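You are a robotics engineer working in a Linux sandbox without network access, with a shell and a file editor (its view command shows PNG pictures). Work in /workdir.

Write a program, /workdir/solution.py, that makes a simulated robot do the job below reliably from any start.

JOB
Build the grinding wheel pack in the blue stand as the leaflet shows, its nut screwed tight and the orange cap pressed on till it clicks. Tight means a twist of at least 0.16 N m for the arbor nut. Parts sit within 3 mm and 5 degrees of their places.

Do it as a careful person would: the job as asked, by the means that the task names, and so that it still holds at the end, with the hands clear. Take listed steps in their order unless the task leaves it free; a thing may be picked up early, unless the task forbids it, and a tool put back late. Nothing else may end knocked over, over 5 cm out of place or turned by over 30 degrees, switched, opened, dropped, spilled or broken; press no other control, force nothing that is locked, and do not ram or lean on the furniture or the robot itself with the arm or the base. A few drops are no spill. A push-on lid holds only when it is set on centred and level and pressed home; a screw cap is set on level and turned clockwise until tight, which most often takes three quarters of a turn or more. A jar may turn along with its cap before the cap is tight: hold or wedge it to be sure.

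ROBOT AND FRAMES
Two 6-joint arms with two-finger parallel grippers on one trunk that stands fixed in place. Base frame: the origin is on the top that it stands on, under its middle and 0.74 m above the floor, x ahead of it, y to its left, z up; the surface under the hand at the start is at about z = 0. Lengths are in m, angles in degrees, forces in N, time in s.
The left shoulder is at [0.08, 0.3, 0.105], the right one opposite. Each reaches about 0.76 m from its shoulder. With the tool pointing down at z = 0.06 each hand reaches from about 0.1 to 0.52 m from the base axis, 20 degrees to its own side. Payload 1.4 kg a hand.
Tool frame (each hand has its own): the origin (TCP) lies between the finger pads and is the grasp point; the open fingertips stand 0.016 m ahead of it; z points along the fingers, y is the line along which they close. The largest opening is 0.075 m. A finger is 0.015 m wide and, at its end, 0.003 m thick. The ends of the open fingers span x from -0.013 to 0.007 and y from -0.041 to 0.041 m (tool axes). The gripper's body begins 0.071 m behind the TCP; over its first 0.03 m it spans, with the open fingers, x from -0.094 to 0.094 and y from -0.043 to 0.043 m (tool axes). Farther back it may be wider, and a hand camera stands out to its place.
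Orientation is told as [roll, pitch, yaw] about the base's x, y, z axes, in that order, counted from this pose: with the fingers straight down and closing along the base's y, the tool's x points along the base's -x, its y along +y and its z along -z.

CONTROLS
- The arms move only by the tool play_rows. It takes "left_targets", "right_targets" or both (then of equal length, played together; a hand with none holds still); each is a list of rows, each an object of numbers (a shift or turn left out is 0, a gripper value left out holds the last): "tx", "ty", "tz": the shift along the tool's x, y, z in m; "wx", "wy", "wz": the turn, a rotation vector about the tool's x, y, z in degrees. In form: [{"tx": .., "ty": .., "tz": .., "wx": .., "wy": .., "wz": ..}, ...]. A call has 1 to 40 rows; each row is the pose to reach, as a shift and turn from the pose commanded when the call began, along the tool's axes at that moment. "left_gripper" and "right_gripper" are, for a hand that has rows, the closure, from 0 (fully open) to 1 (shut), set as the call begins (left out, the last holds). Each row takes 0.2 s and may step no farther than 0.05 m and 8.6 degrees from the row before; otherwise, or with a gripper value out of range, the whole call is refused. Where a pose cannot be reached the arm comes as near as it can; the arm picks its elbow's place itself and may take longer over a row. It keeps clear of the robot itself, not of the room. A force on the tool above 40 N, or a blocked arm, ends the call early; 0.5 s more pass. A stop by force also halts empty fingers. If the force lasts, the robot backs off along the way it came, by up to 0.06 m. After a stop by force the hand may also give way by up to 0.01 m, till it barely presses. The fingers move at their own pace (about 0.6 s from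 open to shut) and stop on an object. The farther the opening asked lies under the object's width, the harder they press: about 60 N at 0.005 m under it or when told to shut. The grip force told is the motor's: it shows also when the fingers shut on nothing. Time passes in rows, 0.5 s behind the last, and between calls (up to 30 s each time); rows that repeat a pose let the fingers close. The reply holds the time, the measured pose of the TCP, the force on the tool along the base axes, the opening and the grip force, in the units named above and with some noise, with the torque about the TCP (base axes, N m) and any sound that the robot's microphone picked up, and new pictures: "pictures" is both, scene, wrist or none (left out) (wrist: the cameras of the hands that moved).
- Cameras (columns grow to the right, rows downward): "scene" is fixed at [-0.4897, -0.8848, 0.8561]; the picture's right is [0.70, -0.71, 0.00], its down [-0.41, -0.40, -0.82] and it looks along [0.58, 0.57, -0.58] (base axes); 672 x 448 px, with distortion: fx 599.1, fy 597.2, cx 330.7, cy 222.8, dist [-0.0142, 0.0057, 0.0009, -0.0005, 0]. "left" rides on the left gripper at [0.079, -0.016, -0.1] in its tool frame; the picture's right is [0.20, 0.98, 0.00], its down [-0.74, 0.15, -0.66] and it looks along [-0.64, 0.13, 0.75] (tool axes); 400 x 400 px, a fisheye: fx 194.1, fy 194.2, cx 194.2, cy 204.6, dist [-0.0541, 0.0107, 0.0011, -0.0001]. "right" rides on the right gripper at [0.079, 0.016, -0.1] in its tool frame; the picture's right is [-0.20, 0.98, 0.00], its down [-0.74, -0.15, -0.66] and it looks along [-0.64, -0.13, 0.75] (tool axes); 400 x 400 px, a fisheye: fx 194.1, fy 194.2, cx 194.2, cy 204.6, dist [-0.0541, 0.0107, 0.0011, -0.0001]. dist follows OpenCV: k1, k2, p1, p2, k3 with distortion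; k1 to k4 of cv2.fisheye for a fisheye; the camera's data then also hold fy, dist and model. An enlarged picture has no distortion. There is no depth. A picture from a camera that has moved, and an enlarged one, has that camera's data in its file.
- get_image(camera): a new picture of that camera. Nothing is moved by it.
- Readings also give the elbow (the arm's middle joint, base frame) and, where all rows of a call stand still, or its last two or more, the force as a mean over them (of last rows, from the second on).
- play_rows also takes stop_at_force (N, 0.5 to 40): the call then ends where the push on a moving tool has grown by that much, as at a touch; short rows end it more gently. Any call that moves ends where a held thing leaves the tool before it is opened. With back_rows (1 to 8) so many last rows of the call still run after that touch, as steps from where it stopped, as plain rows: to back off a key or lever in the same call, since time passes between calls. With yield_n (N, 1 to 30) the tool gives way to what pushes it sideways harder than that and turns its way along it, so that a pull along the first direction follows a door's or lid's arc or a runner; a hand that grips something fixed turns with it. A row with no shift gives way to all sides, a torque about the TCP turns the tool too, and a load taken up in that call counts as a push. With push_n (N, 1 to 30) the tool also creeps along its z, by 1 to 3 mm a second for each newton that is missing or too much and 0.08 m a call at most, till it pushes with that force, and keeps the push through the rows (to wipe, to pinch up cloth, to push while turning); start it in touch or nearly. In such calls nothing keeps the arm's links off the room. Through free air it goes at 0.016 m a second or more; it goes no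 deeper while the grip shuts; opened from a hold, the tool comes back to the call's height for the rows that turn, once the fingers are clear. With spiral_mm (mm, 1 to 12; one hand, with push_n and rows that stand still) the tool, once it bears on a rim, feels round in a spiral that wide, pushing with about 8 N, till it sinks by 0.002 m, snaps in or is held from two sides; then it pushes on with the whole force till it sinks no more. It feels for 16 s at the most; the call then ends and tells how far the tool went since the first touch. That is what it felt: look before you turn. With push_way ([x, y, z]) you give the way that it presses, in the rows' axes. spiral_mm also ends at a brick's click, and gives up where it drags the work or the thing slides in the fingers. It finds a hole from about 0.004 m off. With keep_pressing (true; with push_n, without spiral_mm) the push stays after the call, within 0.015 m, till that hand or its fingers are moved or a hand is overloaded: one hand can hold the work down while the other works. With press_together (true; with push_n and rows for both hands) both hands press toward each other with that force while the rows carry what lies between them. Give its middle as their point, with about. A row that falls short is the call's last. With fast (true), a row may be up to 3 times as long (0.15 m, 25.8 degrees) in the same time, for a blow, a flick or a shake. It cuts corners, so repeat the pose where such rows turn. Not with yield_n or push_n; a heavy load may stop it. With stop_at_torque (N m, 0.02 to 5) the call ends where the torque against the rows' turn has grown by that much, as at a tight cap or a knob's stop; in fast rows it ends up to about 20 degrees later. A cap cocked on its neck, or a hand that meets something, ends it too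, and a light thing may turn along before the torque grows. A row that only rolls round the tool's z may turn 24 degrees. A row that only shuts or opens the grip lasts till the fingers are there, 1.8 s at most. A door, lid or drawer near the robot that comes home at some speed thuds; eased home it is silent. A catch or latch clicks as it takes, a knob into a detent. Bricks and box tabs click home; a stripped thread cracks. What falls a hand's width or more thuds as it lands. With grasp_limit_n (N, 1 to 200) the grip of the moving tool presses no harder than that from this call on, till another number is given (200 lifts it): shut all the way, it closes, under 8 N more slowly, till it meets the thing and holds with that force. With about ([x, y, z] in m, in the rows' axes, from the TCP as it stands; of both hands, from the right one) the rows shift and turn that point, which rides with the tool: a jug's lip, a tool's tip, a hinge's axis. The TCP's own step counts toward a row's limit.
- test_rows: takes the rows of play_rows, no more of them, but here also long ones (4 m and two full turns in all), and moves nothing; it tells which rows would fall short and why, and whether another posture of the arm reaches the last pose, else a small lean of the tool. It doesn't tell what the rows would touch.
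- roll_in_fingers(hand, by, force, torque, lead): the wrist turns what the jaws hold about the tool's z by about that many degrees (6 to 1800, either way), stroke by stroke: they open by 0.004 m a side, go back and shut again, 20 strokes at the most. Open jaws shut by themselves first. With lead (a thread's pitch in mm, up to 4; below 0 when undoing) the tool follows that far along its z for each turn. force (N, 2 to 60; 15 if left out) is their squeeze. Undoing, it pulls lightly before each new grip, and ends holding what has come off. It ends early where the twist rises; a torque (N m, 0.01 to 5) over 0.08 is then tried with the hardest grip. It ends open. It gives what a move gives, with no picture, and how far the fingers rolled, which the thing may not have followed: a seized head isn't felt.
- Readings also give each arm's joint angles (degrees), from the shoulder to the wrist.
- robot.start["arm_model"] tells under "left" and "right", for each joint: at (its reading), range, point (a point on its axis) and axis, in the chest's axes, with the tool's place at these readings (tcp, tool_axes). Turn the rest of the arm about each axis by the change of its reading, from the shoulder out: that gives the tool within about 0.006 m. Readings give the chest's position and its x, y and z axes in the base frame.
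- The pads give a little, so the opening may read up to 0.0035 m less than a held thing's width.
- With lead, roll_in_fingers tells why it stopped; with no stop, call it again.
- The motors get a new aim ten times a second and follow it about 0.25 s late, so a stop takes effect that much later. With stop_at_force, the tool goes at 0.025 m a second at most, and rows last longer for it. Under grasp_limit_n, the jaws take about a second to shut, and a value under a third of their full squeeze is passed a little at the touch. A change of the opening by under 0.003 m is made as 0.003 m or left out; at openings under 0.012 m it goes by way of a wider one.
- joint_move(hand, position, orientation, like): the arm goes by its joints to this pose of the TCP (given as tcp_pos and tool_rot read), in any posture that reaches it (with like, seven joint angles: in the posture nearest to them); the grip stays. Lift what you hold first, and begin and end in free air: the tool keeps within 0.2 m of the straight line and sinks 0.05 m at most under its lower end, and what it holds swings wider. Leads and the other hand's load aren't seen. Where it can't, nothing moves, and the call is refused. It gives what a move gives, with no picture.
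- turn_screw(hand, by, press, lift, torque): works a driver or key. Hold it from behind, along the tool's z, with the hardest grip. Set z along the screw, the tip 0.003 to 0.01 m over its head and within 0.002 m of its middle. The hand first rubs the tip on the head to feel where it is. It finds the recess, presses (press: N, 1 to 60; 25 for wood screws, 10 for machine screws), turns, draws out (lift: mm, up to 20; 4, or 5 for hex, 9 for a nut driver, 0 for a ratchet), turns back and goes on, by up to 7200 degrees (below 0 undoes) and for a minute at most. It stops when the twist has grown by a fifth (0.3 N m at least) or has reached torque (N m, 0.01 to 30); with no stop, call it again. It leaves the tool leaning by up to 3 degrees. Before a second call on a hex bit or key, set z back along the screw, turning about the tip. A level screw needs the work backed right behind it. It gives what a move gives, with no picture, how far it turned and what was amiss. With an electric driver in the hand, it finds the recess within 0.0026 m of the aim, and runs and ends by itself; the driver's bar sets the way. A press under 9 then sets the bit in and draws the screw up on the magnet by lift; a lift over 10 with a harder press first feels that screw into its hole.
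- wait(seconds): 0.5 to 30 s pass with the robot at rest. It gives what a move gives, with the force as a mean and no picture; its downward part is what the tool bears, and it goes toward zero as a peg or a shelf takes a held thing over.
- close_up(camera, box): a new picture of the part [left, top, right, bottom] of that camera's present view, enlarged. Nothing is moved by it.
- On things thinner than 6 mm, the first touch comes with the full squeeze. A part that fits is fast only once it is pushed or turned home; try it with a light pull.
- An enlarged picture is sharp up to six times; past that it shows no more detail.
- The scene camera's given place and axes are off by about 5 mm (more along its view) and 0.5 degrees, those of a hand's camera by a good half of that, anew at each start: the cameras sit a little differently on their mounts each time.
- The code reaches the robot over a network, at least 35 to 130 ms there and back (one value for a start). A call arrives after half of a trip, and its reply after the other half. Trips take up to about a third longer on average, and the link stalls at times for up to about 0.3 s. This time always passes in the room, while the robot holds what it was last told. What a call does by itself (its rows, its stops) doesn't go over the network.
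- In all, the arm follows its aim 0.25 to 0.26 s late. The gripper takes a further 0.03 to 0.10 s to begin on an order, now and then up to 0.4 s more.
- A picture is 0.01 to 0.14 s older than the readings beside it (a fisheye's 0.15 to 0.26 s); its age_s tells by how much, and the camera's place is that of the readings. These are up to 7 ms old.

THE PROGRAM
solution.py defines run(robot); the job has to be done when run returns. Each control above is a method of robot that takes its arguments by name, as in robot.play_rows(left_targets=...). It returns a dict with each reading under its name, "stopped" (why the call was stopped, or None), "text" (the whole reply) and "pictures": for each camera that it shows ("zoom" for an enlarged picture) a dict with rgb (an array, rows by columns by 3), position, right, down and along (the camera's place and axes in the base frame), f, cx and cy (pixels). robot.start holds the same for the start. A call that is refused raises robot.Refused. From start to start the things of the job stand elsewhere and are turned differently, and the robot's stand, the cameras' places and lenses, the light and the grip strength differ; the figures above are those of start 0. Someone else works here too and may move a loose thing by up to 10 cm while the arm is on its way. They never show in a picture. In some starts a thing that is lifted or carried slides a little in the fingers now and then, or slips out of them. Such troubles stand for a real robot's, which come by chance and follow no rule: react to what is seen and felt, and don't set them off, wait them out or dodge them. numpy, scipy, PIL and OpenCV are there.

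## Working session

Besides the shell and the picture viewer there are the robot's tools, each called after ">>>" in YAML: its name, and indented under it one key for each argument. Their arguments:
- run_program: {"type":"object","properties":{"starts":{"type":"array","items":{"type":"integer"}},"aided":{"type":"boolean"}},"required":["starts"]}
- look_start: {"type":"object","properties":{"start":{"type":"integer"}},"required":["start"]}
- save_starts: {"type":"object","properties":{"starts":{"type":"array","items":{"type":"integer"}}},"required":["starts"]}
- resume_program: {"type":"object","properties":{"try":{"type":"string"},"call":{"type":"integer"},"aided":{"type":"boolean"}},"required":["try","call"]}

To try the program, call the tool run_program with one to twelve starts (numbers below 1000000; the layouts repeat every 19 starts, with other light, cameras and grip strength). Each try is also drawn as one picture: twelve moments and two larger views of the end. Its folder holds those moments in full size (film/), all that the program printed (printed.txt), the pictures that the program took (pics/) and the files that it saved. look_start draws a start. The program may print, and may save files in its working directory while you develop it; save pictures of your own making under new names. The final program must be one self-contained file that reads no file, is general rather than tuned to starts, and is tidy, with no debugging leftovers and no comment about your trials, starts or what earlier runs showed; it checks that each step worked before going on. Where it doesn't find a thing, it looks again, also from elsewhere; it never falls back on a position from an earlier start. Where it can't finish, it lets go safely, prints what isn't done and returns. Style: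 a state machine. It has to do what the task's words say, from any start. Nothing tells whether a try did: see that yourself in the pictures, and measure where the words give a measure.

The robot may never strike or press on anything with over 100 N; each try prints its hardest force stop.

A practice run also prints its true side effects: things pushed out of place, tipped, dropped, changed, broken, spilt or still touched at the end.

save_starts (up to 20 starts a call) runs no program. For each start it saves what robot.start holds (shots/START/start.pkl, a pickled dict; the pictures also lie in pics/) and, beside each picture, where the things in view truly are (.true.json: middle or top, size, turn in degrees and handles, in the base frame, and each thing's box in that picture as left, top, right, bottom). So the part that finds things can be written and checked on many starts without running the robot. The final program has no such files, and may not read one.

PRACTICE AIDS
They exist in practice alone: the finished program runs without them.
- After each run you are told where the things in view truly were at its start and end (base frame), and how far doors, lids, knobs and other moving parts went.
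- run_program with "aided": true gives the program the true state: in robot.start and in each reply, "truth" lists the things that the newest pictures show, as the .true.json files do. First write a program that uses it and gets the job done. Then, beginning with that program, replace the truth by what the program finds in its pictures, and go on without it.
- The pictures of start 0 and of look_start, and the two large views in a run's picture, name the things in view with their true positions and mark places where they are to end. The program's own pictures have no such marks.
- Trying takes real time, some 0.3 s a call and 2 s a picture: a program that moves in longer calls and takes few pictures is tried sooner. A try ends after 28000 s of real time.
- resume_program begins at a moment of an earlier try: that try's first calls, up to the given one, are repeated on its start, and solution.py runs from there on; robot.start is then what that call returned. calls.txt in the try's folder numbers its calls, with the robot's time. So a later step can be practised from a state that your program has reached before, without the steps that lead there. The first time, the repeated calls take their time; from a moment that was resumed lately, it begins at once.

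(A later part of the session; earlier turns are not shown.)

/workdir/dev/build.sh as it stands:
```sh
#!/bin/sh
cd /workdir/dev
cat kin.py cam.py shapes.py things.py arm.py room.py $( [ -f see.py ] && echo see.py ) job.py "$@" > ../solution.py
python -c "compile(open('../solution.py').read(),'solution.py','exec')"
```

```bash
cd /workdir/dev; sed -n 331,640p job.py; cat debug.py
```

```text
                break
        if self.load_height > at_least:
            raise Setback(f'the {self.part.name} caught on its way down')

    def twist(self, end, push=0.0, step=0.1):
        """Turn the hand about the arbor at the nut's height, pushing down; gives the torque felt about the arbor at the end."""
        arm, turns = self.arm, np.linspace(self.turn, end, int(abs(end - self.turn) / step) + 2)[1:]
        arm.follow([reach(arm.side, self.on_axis(self.height + 0.001, turn)) for turn in turns], push=-UP * push, free=False)
        self.turn = end
        force, torque = arm.reply[arm.side + '_ft_force'], arm.reply[arm.side + '_wrist_torque']
        return float((torque + np.cross(arm.tool[:3, 3] - arm.load[:3, 3], force))[2])

    def stroke(self):
        """The turns at which a clockwise stroke of the hand begins and ends."""
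        space = self.space(self.arm, alone=True)
        turns = [turn for turn in np.linspace(-STROKE, STROKE, 23) if space.room_at(self.on_axis(ARBOR_TIP + HOVER, turn)) > 0]
        return max([0.3, *turns]), min([-0.3, *turns])

    def regrip_nut(self, turn):
        arm = self.arm
        arm.grip(open_gap(NUT))
        self.twist(turn, step=0.12)
        arm.settle(self.on_axis(self.height + 0.001, turn), 0.0015, 0.0015)
        self.take(NUT)

    def take(self, part):
        self.handled = part
        self.arm.grip(0.0)
        if not self.holds(part):
            raise Setback(f'the fingers missed the {part.name}')

    def holds(self, part):
        return -0.005 < self.arm.gap - grip_width(part) < 0.002

    def let_go(self):
        arm = self.arm
        part, arm.part = arm.part, None
        if part is ARBOR:
            arm.grip(0.0, 8)
            arm.grip(grip_width(part) + 0.003, 8)
        arm.grip(open_gap(part))

    def is_over_stand(self, placed):
        return self.stand is not None and apart(placed, self.stand) < 0.04

    def back_off(self):
        """Lift the hand clear of the arbor, or of the table, as far as it reaches straight up."""
        arm = self.arm
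        clear = self.entry(self.part)[2, 3] - arm.load[2, 3] if arm.part else ARBOR_TIP + 0.04 - arm.tool[2, 3]
        lift = clear if self.is_over_stand(arm.tool) else min(0.02 + self.part.height, 0.2 - arm.tool[2, 3])
        if lift > 0.005:
            with contextlib.suppress(NoWay):
                arm.glide(raised(arm.tool, lift), 0.012, free=False)


# ---------------------------------------------------------------- the job, as a state machine

State = enum.Enum('State', 'RISE CALIBRATE MAP SEARCH PICK PASS_ON ALIGN INSERT SLIDE THREAD SCREW TIGHTEN PRESS CHECK RECOVER FINISH')
PATIENCE = 24


class Job(Bench):
    """Each state is a method that does its step, checks it and names the next state."""

    def __init__(self, robot):
        super().__init__(robot)
        self.failed, self.trouble = None, 'too many attempts'
        self.vain_searches, self.is_fast = 0, False

    def rise(self):
        for arm in self.arms:
            arm.glide(pose(tool_axes(0, 0.35), [*arm.tool[:2, 3], 0.23]), 0.02, free=False)
            arm.anchor()
        return State.CALIBRATE

    def calibrate(self):
        calibration = Calibration(self.arms)
        for arm in self.arms:
            inward = -np.sign(BASES[arm.side][1])
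            for _ in self.tour((arm, station(arm, inward * heading, *HIGH_VIEW)) for heading in (0.65, 0.2, 1.1, -0.3)):
                if any(calibration.see_stand(arm, spot) for spot in stand_spots(self.chart())):
                    break
        if calibration.stand is None:
            raise Setback('the blue stand was not found')
        for arm in self.arms:
            bearing, span = arm.bearing(calibration.stand[:3, 3]), np.linalg.norm(calibration.stand[:3, 3] - BASES[arm.side])
            poses = ((0.25, 0.22, 0.21, 0.4, -0.75), (-0.2, 0.25, 0.21, 0.35, 0.7), (0, 0.2, 0.2, 0.22),
                     (0, span - 0.06, 0.22, 0.75), (0, span - 0.01, 0.2, 0.7 if span > 0.48 else 0.5))
            fingers_seen = 0
            for _ in self.tour((arm, station(arm, bearing + aside, *rest)) for aside, *rest in poses):
                fingers_seen += fingers_seen < 2 and calibration.see_fingers(arm)
                calibration.see_stand(arm, calibration.stand)
        self.stand = calibration.stand
        return State.MAP

    def map(self):
        charts = [Chart(arm.picture()) for arm in self.tour(self.outlooks(HIGH_VIEW))]
        self.boards, self.leaflets, self.duster = find_boards(charts), find_leaflets(charts), find_duster(charts)
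        return State.SEARCH

    def search(self):
        part = self.part
        stations = self.outlooks(HIGH_VIEW, NEAR_VIEW, FAR_VIEW, shift=0.2 * np.sin(2 * self.vain_searches))
        if part in self.last_seen:
            stations.sort(key=lambda pair: apart(pair[1], self.last_seen[part]))
        wanted = [part] if part in self.last_seen else self.left
        for _ in self.tour(pair for pair in stations if pair[1][2, 3] > 0.19 or ARBOR in (*self.lying, *self.mounted)):
            self.scan()
            if all(other in self.lying for other in wanted):
                break
        if part in self.lying:
            return State.PICK
        self.vain_searches += 1
        self.trouble = f'the {part.name} was not found'
        return State.MAP if self.vain_searches < 4 else State.FINISH

    def pick(self):
        part = self.part
        if part not in self.lying:
            return State.SEARCH
        placed = self.resting(part, self.lying[part])
        sway = 0.3 if part is not ARBOR else 0.01 if tilt(placed) < 0.06 else 0.05
        arm = self.come_to(part, placed, self.arms).arm
        placed = self.note(part, self.look_at(part, placed, spread([0.008, 0.008, 0.005], sway)))
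        grasp = self.come_to(part, placed, [arm])
        self.tried.append(grasp)
        arm.settle(grasp.tool(placed, 0.004), 0.008, 0.008)
        placed = self.note(part, self.look_at(part, placed, spread(0.003, min(sway, 0.05))))
        arm.settle(grasp.tool(placed), 0.0015, 0.001, free=False)
        self.take(part)
        arm.part, arm.hold, self.catches = part, inverse(arm.tool) @ self.lying.pop(part), 0
        if part in (NUT, CAP) and self.is_over_stand(placed) and abs(placed[2, 3] - part.seat - 0.004) < 0.008:
            self.look_at_stand()
            self.height, self.turn = self.load_height, grasp.heading - arm.bearing(placed[:3, 3])
            return State.SCREW if part is NUT else State.PRESS
        lifted = grasp.tool(placed, 0.045 if part is ARBOR else 0.028)
        arm.glide(lifted, free=False)
        arm.settle(lifted, 0.012, 0.008, free=False)
        if self.is_over_stand(placed):
            self.back_off()
        with contextlib.suppress(Lost):
            self.look_at_load(0.3 if grasp.roll else 0.08)
        return State.ALIGN

    def pass_on(self):
        """Lay the held part down where it can be taken up in a better way."""
        arm, part = self.arm, self.arm.part
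        spot, turn = self.plan_rest(part)
        self.travel(arm.carrying(raised(spot, 0.025), turn))
        with contextlib.suppress(Lost):
            self.look_at_load()
        arm.glide(arm.carrying(raised(spot, -0.002), turn), 0.004, free=False)
        self.let_go()
        self.note(part, spot)
        self.tried = []
        self.back_off()
        if 0.5 < tilt(spot) < part.tipping:
            del self.lying[part]
        return State.PICK

    def align(self):
        arm, part = self.arm, self.part
        if self.catches >= len(AIMS) or not self.can_mount(self.space(arm, alone=True), part, arm.hold, 0.0):
            return State.PASS_ON
        self.travel(arm.carrying(raised(self.entry(part), 0.006)))
        arm.glide(arm.carrying(self.entry(part)))
        before = arm.load
        try:
            self.look_at_load()
        except Lost:
            return State.PASS_ON if self.holds(part) else State.RECOVER
        if np.linalg.norm(difference(unspun(arm.load), unspun(before)) / ([0.005] * 3 + [0.1] * 3)) > 1:
            return State.ALIGN
        self.look_at_stand()
        return {ARBOR: State.INSERT, NUT: State.THREAD, CAP: State.PRESS}.get(part, State.SLIDE)

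    def insert(self):
        self.hover(SOCKET_TOP + 0.005)
        self.lower(ARBOR.seat + 0.001, ARBOR.seat + 0.01)
        self.let_go()
        return State.CHECK

    def slide(self):
        hold, seat = self.arm.hold, self.part.seat
        palm_on_tip = ARBOR_TIP - (0.071 + hold[2, 3]) / -hold[2, 2]
        self.hover(ARBOR_TIP + 0.004)
        self.lower(max(seat + 0.001, palm_on_tip + 0.012), max(seat + 0.012, SHAFT_TOP - 0.003))
        self.let_go()
        return State.CHECK

    def thread(self):
        self.height, self.turn = ARBOR_TIP + HOVER, 0.0
        self.twist(self.stroke()[0])
        self.look_at_load()
        self.look_at_stand()
        self.hover(ARBOR_TIP + 0.004, self.turn)
        self.lower(THREAD_START, THREAD_START + 0.006, self.turn)
        self.height = THREAD_START
        return State.SCREW

    def screw(self):
        """Run the nut down, stroke by stroke, until two strokes in a row go harder than the free ones."""
        first, last = self.stroke()
        turns_to_go = (self.height - NUT.seat) / THREAD_PITCH
        felt = []
        while len(felt) * (first - last) < 2 * np.pi * (1.2 * turns_to_go + 1.5):
            if self.turn < first:
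                self.regrip_nut(first)
            self.height = max(NUT.seat, self.height - THREAD_PITCH * (first - last) / (2 * np.pi))
            felt.append(self.twist(last, push=10))
            self.twist(last)
            if len(felt) > 2 and min(felt[-2:]) > np.percentile(felt, 25) + 0.06:
                break
        return State.TIGHTEN

    def tighten(self):
        """Turn the nut while pushing the arbor into its socket, whose friction holds it until the nut is tight."""
        self.arm.grip(open_gap(NUT))
        self.twist(0.3)
        idle, felt = self.twist(-0.3), []
        for push in (27, 31):
            self.regrip_nut(0.3)
            self.twist(0.3, push / 2)
            felt.append(self.twist(-0.3, push) - idle)
            self.twist(-0.3)
        self.is_fast = max(felt) > 0.8 * TIGHT
        self.let_go()
        return State.CHECK

    def press(self):
        arm = self.arm
        if self.load_height > ARBOR_TIP + 0.002:
            self.hover(ARBOR_TIP + 0.004)
        for push in (0, 6, 12, 18, 24, 30):
            arm.glide(self.on_axis(self.load_height if push else CAP.seat), 0.002, push=-UP * push, free=False)
            self.is_fast = any(sound in arm.reply['text'] for sound in ('snap', 'click'))
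            if self.is_fast:
                break
        arm.glide(self.on_axis(self.load_height), free=False)
        if not self.is_fast:
            raise Setback('the cap did not click')
        self.let_go()
        return State.CHECK

    def check(self):
        """Draw the empty hand back and see whether the part sits where it belongs."""
        part = self.part
        self.back_off()
        self.look_at_stand()
        self.last_seen[part] = self.stand
        placed = self.note(part, self.look_on_arbor(part))
        seen = inverse(self.axis) @ placed
        if seen[2, 3] > part.seat + SEAT_PLAY or tilt(seen) > 0.08:
            raise Setback(f'the {part.name} does not sit right')
        if part in (NUT, CAP) and not self.is_fast:
            raise Setback(f'the {part.name} is not fast')
        del self.lying[part]
        self.mounted.append(part)
        self.tried, self.is_fast = [], False
        return State.PICK if self.left else State.FINISH

    def recover(self):
        """Get the hand clear after a setback, and find the step to go on with."""
        arm, part = self.arm, self.part
        if self.stand is None:
            return State.CALIBRATE
        at_stand = arm.part is not None and self.is_over_stand(arm.load)
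        self.catches += self.failed in (State.INSERT, State.SLIDE, State.THREAD, State.PRESS)
        if arm.part and (not self.holds(part) or at_stand and self.failed in (State.SCREW, State.TIGHTEN)):
            self.last_seen[part] = arm.load
            if not at_stand and arm.load[2, 3] < 0.05:
                self.note(part, self.resting(part, on_table(arm.load)))
            arm.part = None
        if not arm.part and arm.gap < open_gap(part) - 0.004:
            arm.grip(open_gap(part))
        self.back_off()
        if arm.part or at_stand:
            return State.ALIGN if arm.part else State.CHECK
        if isinstance(self.trouble, (Lost, NoWay)):
            self.lying.pop(part, None)
        return State.MAP if isinstance(self.trouble, NoWay) else State.PICK

    def finish(self):
        for step in (self.back_off, self.pass_on) if self.arm.part else ():
            with contextlib.suppress(Setback):
                step()
        with contextlib.suppress(Setback):
            self.park()
        if self.left:
            print(f'Not done ({self.trouble}):', ', '.join(part.name for part in self.left))
        else:
            print('The wheel pack is built.')

    def work(self, state):
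        visits = collections.Counter()
        while state is not State.FINISH and visits[state, self.part] < PATIENCE:
            visits[state, self.part] += 1
            try:
                state = getattr(self, state.name.lower())()
            except Setback as setback:
                self.failed, self.trouble, state = state, setback, State.RECOVER
        self.finish()


def run(robot):
    Job(robot).work(State.RISE)


# ===== DEBUG LAYER =====
import pickle, time, traceback, functools as _ft
np.set_printoptions(precision=1, suppress=True, linewidth=200)
_U=np.array([1e3]*3+[57.3]*3); _LOG=open('log.txt','w'); _IMS=[]; _FITS=[]; _G={'n':0,'truth':{},'t':0}
def _p(*a): print('[%d %.0fs]'%(_G['n'],_G['t']),*a,file=_LOG,flush=True)
class _Robot:
    def __init__(s,r): s.r=r; s.start=r.start; s.Refused=r.Refused; s._see(r.start)
    def _see(s,o):
        if o.get('truth'):
            names={t['name'] for t in o['truth']}
            for n in names:
                new=[t for t in o['truth'] if t['name']==n]
                _G['truth'][n]=new+[t for t in _G['truth'].get(n,[]) if all(t['centre']!=u['centre'] for u in new)][:(2 if n=='red spacer' else 1)-len(new)]
    def __getattr__(s,name):
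        def call(**k):
            o=getattr(s.r,name)(**k); _G['n']+=1; _G['t']=o.get('time_s',_G['t']); s._see(o)
            extra=[l for l in o['text'].split('\n') if l and not l.startswith(('left_','right_','chest','time_s','truth')) and 'joints allow' not in l and 'icture' not in l and 'every row is' not in l]
            if extra and name not in ('close_up','get_image'): _p('   TEXT',name,extra)
            if name=='wait': _p('   WAIT')
            if 'leant' in o['text']: print(_G['n'],extra[0][:60])
            return o
        return call
def _draw(view,solids,placed,label):
    img=(255*(view.rgb/255)**.7).astype('uint8')
    try:
        _,at,n,_,o=contour(view,solids,placed,7)
        for a,oo in zip(at,o): cv2.circle(img,tuple(int(v*16) for v in a),12,(255,0,255) if oo else (0,255,255),-1,cv2.LINE_AA,4)
    except Exception: pass
    img=cv2.resize(img,(400,400)); cv2.putText(img,label,(4,18),0,.55,(0,0,0),3); cv2.putText(img,label,(4,18),0,.55,(255,255,0),1)
    return img
_TN={'arbor':'grinding arbor','orange cap':'thread cap','first red spacer':'red spacer','second red spacer':'red spacer'}
_locate=locate
def locate(view,solids,guess,doubt,*a,**k):
    f=_locate(view,solids,guess,doubt,*a,**k)
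    part=[p for p in PACK if p.solids is solids]; name=part[0].name if part else 'stand' if solids[0] is STAND[0] else 'other'
    s=''
    if part and _G['truth'].get(_TN.get(name,name)):
        c=apply(f.placed,UP*part[0].height/2); t=min(_G['truth'][_TN.get(name,name)],key=lambda t:np.linalg.norm(t['centre']-c))
        s='| vs truth %s tilt %s'%((c-t['centre'])*1000,t['tilt'])
    _p('  fit#%d'%len(_IMS),name,'m %.2f'%f.match,'at',f.placed[:3,3]*1000,'tilt %.1f'%np.degrees(np.arccos(np.clip(f.placed[2,2],-1,1))),'moved',difference(f.placed,guess)*_U,s)
    _IMS.append(cv2.imencode('.jpg',_draw(view,solids,inverse(view.frame)@f.placed,'%d %s %.2f'%(len(_IMS),name,f.match))[...,::-1],[1,88])[1])
    _FITS.append(dict(name=name,n=getattr(view,'_n',0),frame=view.frame,guess=guess,doubt=doubt,fit=tuple(f),a=a))
    return f
_vi=View.__init__
def _vinit(s,p): _vi(s,p); s._n=_G['n']
View.__init__=_vinit
_follow=Arm.follow
def _fol(s,path,gap=None,**k):
    _follow(s,path,gap,**k); r=s.reply
    _p('    move',s.side[0],len(path),'miss',difference(s.tool,fk(s.side,path[-1]))*_U,'lead',np.degrees(s.lead),'F',np.array(r.get(s.side+'_mean force',r[s.side+'_ft_force'])),'T',r[s.side+'_wrist_torque'],'z %.1f'%(s.tool[2,3]*1000))
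Arm.follow=_fol
_grip=Arm.grip
def _gr(s,*a,**k): _grip(s,*a,**k); _p('    grip',a,'gap %.1f'%(s.gap*1000),s.reply[s.side+'_gripper_force'])
Arm.grip=_gr
import io, zlib, base64
_STATES={}
_CLS={c.__name__:c for c in list(globals().values()) if isinstance(c,type) and c.__module__==Job.__module__}
class _Pk(pickle.Pickler):
    def persistent_id(s,o):
        if isinstance(o,Part): return ('part',PACK.index(o))
        if isinstance(o,_Robot): return ('robot',0)
        if isinstance(o,type) and _CLS.get(o.__name__) is o: return ('cls',o.__name__)
        if isinstance(o,np.ndarray) and o.size>50000: return ('none',0)
def _dump(job):
    b=io.BytesIO(); _Pk(b).dump(job); return base64.b64encode(zlib.compress(b.getvalue())).decode()
def _undump(txt,robot):
    u=pickle.Unpickler(io.BytesIO(zlib.decompress(base64.b64decode(txt))))
    class U(pickle.Unpickler):
        def persistent_load(s,p): return {'part':lambda:PACK[p[1]],'robot':lambda:robot,'cls':lambda:_CLS[p[1]],'none':lambda:None}[p[0]]()
    return U(io.BytesIO(zlib.decompress(base64.b64decode(txt)))).load()
def _wrap(name):
    f=getattr(Job,name)
    def g(s,*a,**k):
        _STATES[_G['n']]=(name,_dump(s))
        _G['job']=s; _p('==',name,s.part.name if len(s.mounted)<len(PACK) else '')
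        try: return f(s,*a,**k)
        except Setback as e: _p('!! SETBACK',e); print('setback',_G['n'],name,s.part.name if len(s.mounted)<len(PACK) else '',':',str(e)[-75:][:50] if 'stopped' in str(e) else e); raise
    setattr(Job,name,g)
for _s in State:
    if hasattr(Job,_s.name.lower()): _wrap(_s.name.lower())
_pg=Bench.grasps
def _plan(s,*a,**k):
    for g in _pg(s,*a,**k):
        _p('  grasp',g.arm.side,'turn %.0f lean %.0f lift %s'%(np.degrees(g.heading-g.arm.bearing(a[1][:3,3])),np.degrees(g.lean),g.lift),g.roll); yield g
Bench.grasps=_plan
_run=run
def run(robot):
    t=time.process_time()
    try: _run(_Robot(robot))
    except Setback: pass
    except Exception: print(traceback.format_exc()[-700:])
    finally:
        pickle.dump(_STATES,open('states.pkl','wb')); pickle.dump((_IMS,_FITS),open('fits.pkl','wb')); print('calls',_G['n'],'cpu %.0f'%(time.process_time()-t))
_note=Bench.note
def _nt(s,part,placed): _p('  note',part.name,placed[:3,3]*1000); return _note(s,part,placed)
Bench.note=_nt
def _tr(*names):
    T=_G['truth']; return ' | '.join('%s %s y%s t%s'%(n[-5:],T[n][0]['centre'],T[n][0]['yaw'],T[n][0]['tilt']) for n in names if n in T)
_twist=Bench.twist
def _tw(s,b,push=0.,**k):
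    a=s.turn; t=_twist(s,b,push,**k); T=_G['truth']
    if a>b: _p('  twist push %s Tz %.2f z %.1f'%(push,t,s.load_height*1000),_tr('arbor nut','grinding arbor'),'rel %s'%((T['arbor nut'][0]['yaw']-T['grinding arbor'][0]['yaw'])%360) if 'arbor nut' in T else '')
    return t
Bench.twist=_tw
_cs=colour_share
def colour_share(v,part,pl):
    c=_cs(v,part,pl); _p('    colour',part.name,'%.2f'%c); return c
```

```bash
cd /workdir; cat dev/x10.py; for s in 12 16; do echo "--- $s"; cat runs/050_start$s/printed.txt | cut -c1-150 | head -20; grep -E "^\[[0-9]+ [0-9]+s\] (==|!!|  note)" runs/050_start$s/log.txt | sed -n 14,60p | cut -c1-120; done
```

```text
PATIENCE=9
_al=Job.align
def _align(s):
    arm=s.arm; seed=int(s.robot.start['pictures']['left']['rgb'].sum()); g=np.random.default_rng(seed); n=PACK.index(s.part)
    if _G.get(('dropped',n)) or n not in (0,3,(4,6)[seed%2],7,10): return _al(s)
    _G['dropped',n]=1
    if n==0:
        path=s.space(arm).route(arm.q,reach(arm.side,arm.carrying(raised(s.entry(s.part),.006))))
        k=int(g.integers(1,4))
        arm.follow(path[:k]); arm.glide(nudge(arm.tool,np.r_[0,0,0,.3*level(g.uniform(0,7))]))
        arm.grip(.075); arm.glide(raised(arm.tool,.09))
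    else:
        sl=-1.9 if n in(4,6) else -1.4; old=Bench.settings
        Bench.settings=lambda s,p:[pose(rot([0,sl,0]),UP*(p.radius+f)) for f in (0,.015,.03,.05,.07)]
        try: spot,turn=s.plan_rest(s.part)
        finally: Bench.settings=old
        s.travel(arm.carrying(raised(spot,.02),turn)); arm.glide(arm.carrying(raised(spot,.008),turn)); arm.grip(.075); arm.glide(raised(arm.tool,.03))
    raise Setback('test drop')
Job.align=_align
--- 12
setback 149 pick arbor : no hand can get at the arbor
setback 174 pick arbor : no hand can get at the arbor
setback 195 pick arbor : no hand can get at the arbor
Not done (the arbor was not found): arbor, first red spacer, gold flat wheel, blue spacer, green bevel wheel, second red spacer, purple cup wheel, yel
calls 455 cpu 160
[85 146s]   note orange cap [ 412.8 -145.1   -2.6]
[86 146s]   note arbor [ 357.1 -294.8    6.1]
[86 146s] == pick arbor
[90 152s]   note arbor [ 357.  -294.7    6.9]
[94 157s]   note arbor [ 356.7 -294.7    7.1]
[105 176s] == recover arbor
[105 176s] == pick arbor
[105 176s] == search arbor
[149 191s]   note arbor [ 355.9 -526.9   40.3]
[149 191s] == pick arbor
[149 191s] !! SETBACK no hand can get at the arbor
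[149 191s] == recover arbor
[149 191s] == map arbor
[167 238s] == search arbor
[174 252s]   note arbor [ 535.4 -622.1   46.1]
[174 252s] == pick arbor
[174 252s] !! SETBACK no hand can get at the arbor
[174 252s] == recover arbor
[174 252s] == map arbor
[192 285s] == search arbor
[195 299s]   note arbor [ 534.9 -622.4   47.1]
[195 299s] == pick arbor
[195 299s] !! SETBACK no hand can get at the arbor
[195 299s] == recover arbor
[195 299s] == map arbor
[213 328s] == search arbor
[260 436s] == map arbor
[277 462s] == search arbor
[326 572s] == map arbor
[343 598s] == search arbor
[391 695s] == map arbor
[408 722s] == search arbor
[454 814s] == finish arbor
--- 16
setback 129 pick arbor : no hand can get at the arbor
setback 179 pick arbor : the arbor is not where it was expected
setback 201 pick arbor : no hand can get at the arbor
setback 222 pick arbor : no hand can get at the arbor
setback 243 pick arbor : no hand can get at the arbor
setback 280 pick arbor : no hand can get at the arbor
Not done (no hand can get at the arbor): arbor, first red spacer, gold flat wheel, blue spacer, green bevel wheel, second red spacer, purple cup wheel
calls 316 cpu 126
[84 142s]   note arbor [ 357.  -487.5    9.4]
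[104 180s]   note orange cap [ 183.9 -286.3    2.7]
[104 180s] == pick arbor
[108 188s]   note arbor [ 358.5 -491.9    8.9]
[112 193s]   note arbor [ 358.4 -490.8    8.3]
[120 209s] == recover arbor
[120 209s] == pick arbor
[120 209s] == search arbor
[129 211s]   note arbor [ 586.4 -523.3   26. ]
[129 211s] == pick arbor
[129 211s] !! SETBACK no hand can get at the arbor
[129 211s] == recover arbor
[130 217s] == map arbor
[148 244s] == search arbor
[175 279s]   note arbor [ 577.2 -448.    30.5]
[175 279s] == pick arbor
[179 288s] !! SETBACK the arbor is not where it was expected
[179 288s] == recover arbor
[179 288s] == pick arbor
[179 288s] == search arbor
[201 308s]   note arbor [ 641.5 -442.2   31.3]
[201 308s] == pick arbor
[201 308s] !! SETBACK no hand can get at the arbor
[201 308s] == recover arbor
[201 308s] == map arbor
[219 337s] == search arbor
[222 351s]   note arbor [ 644.9 -414.4   26. ]
[222 351s] == pick arbor
[222 351s] !! SETBACK no hand can get at the arbor
[222 351s] == recover arbor
[222 351s] == map arbor
[240 380s] == search arbor
[243 393s]   note arbor [ 646.  -413.    33.4]
[243 393s] == pick arbor
[243 393s] !! SETBACK no hand can get at the arbor
[243 393s] == recover arbor
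[243 393s] == map arbor
[261 422s] == search arbor
[280 448s]   note arbor [ 640.4 -451.8   28.3]
[280 448s] == pick arbor
[280 448s] !! SETBACK no hand can get at the arbor
[280 448s] == recover arbor
[280 448s] == map arbor
[298 476s] == search arbor
[315 501s]   note arbor [ 638.4 -451.1   29.2]
[315 501s] == finish arbor
```

```bash
cd /workdir; cat acc.py; ls runs/050_start12 runs/050_start12/film | head -40
```

```text
import pickle,cv2,numpy as np,glob,re,sys
ims=[]
for d in sorted(glob.glob(sys.argv[1])):
    I,F=pickle.load(open(d+'/fits.pkl','rb')); L=open(d+'/log.txt').read().split('\n'); st=''; rec=False; ks=[]; seen=[]
    for i,l in enumerate(L):
        if '== ' in l: st=l.split('== ')[1].split()[0]; rec|=st=='recover'
        if rec and st=='search' and '  note ' in l:
            p=l[l.rindex('['):]; q=np.array(p.strip('[] ').split(),float)
            if any(np.linalg.norm(q-s)<15 for s in seen): continue
            seen.append(q)
            ks+=[int(re.search(r'fit#(\d+)',x)[1]) for x in L[i-10:i] if 'fit#' in x and p in x][:1]
    print(d,ks); ims+=[cv2.resize(cv2.imdecode(I[k],1),(320,320),interpolation=cv2.INTER_AREA) for k in ks[:int(sys.argv[2])]]
while len(ims)%5: ims.append(ims[0]*0)
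cv2.imwrite('/tmp/a.png',np.vstack([np.hstack(ims[i:i+5]) for i in range(0,len(ims),5)]))
runs/050_start12:
calls.txt
film
film.png
fits.pkl
log.txt
pics
printed.txt
solution.py
states.pkl

runs/050_start12/film:
00_0s.png
01_25s.png
02_68s.png
03_92s.png
04_129s.png
05_186s.png
06_232s.png
07_343s.png
08_425s.png
09_537s.png
10_744s.png
11_817s.png
```

```bash
cd /workdir/dev; ./build.sh debug.py && tail -3 ../solution.py | cut -c1-100
```

```text
_cs=colour_share
def colour_share(v,part,pl):
    c=_cs(v,part,pl); _p('    colour',part.name,'%.2f'%c); return c
```

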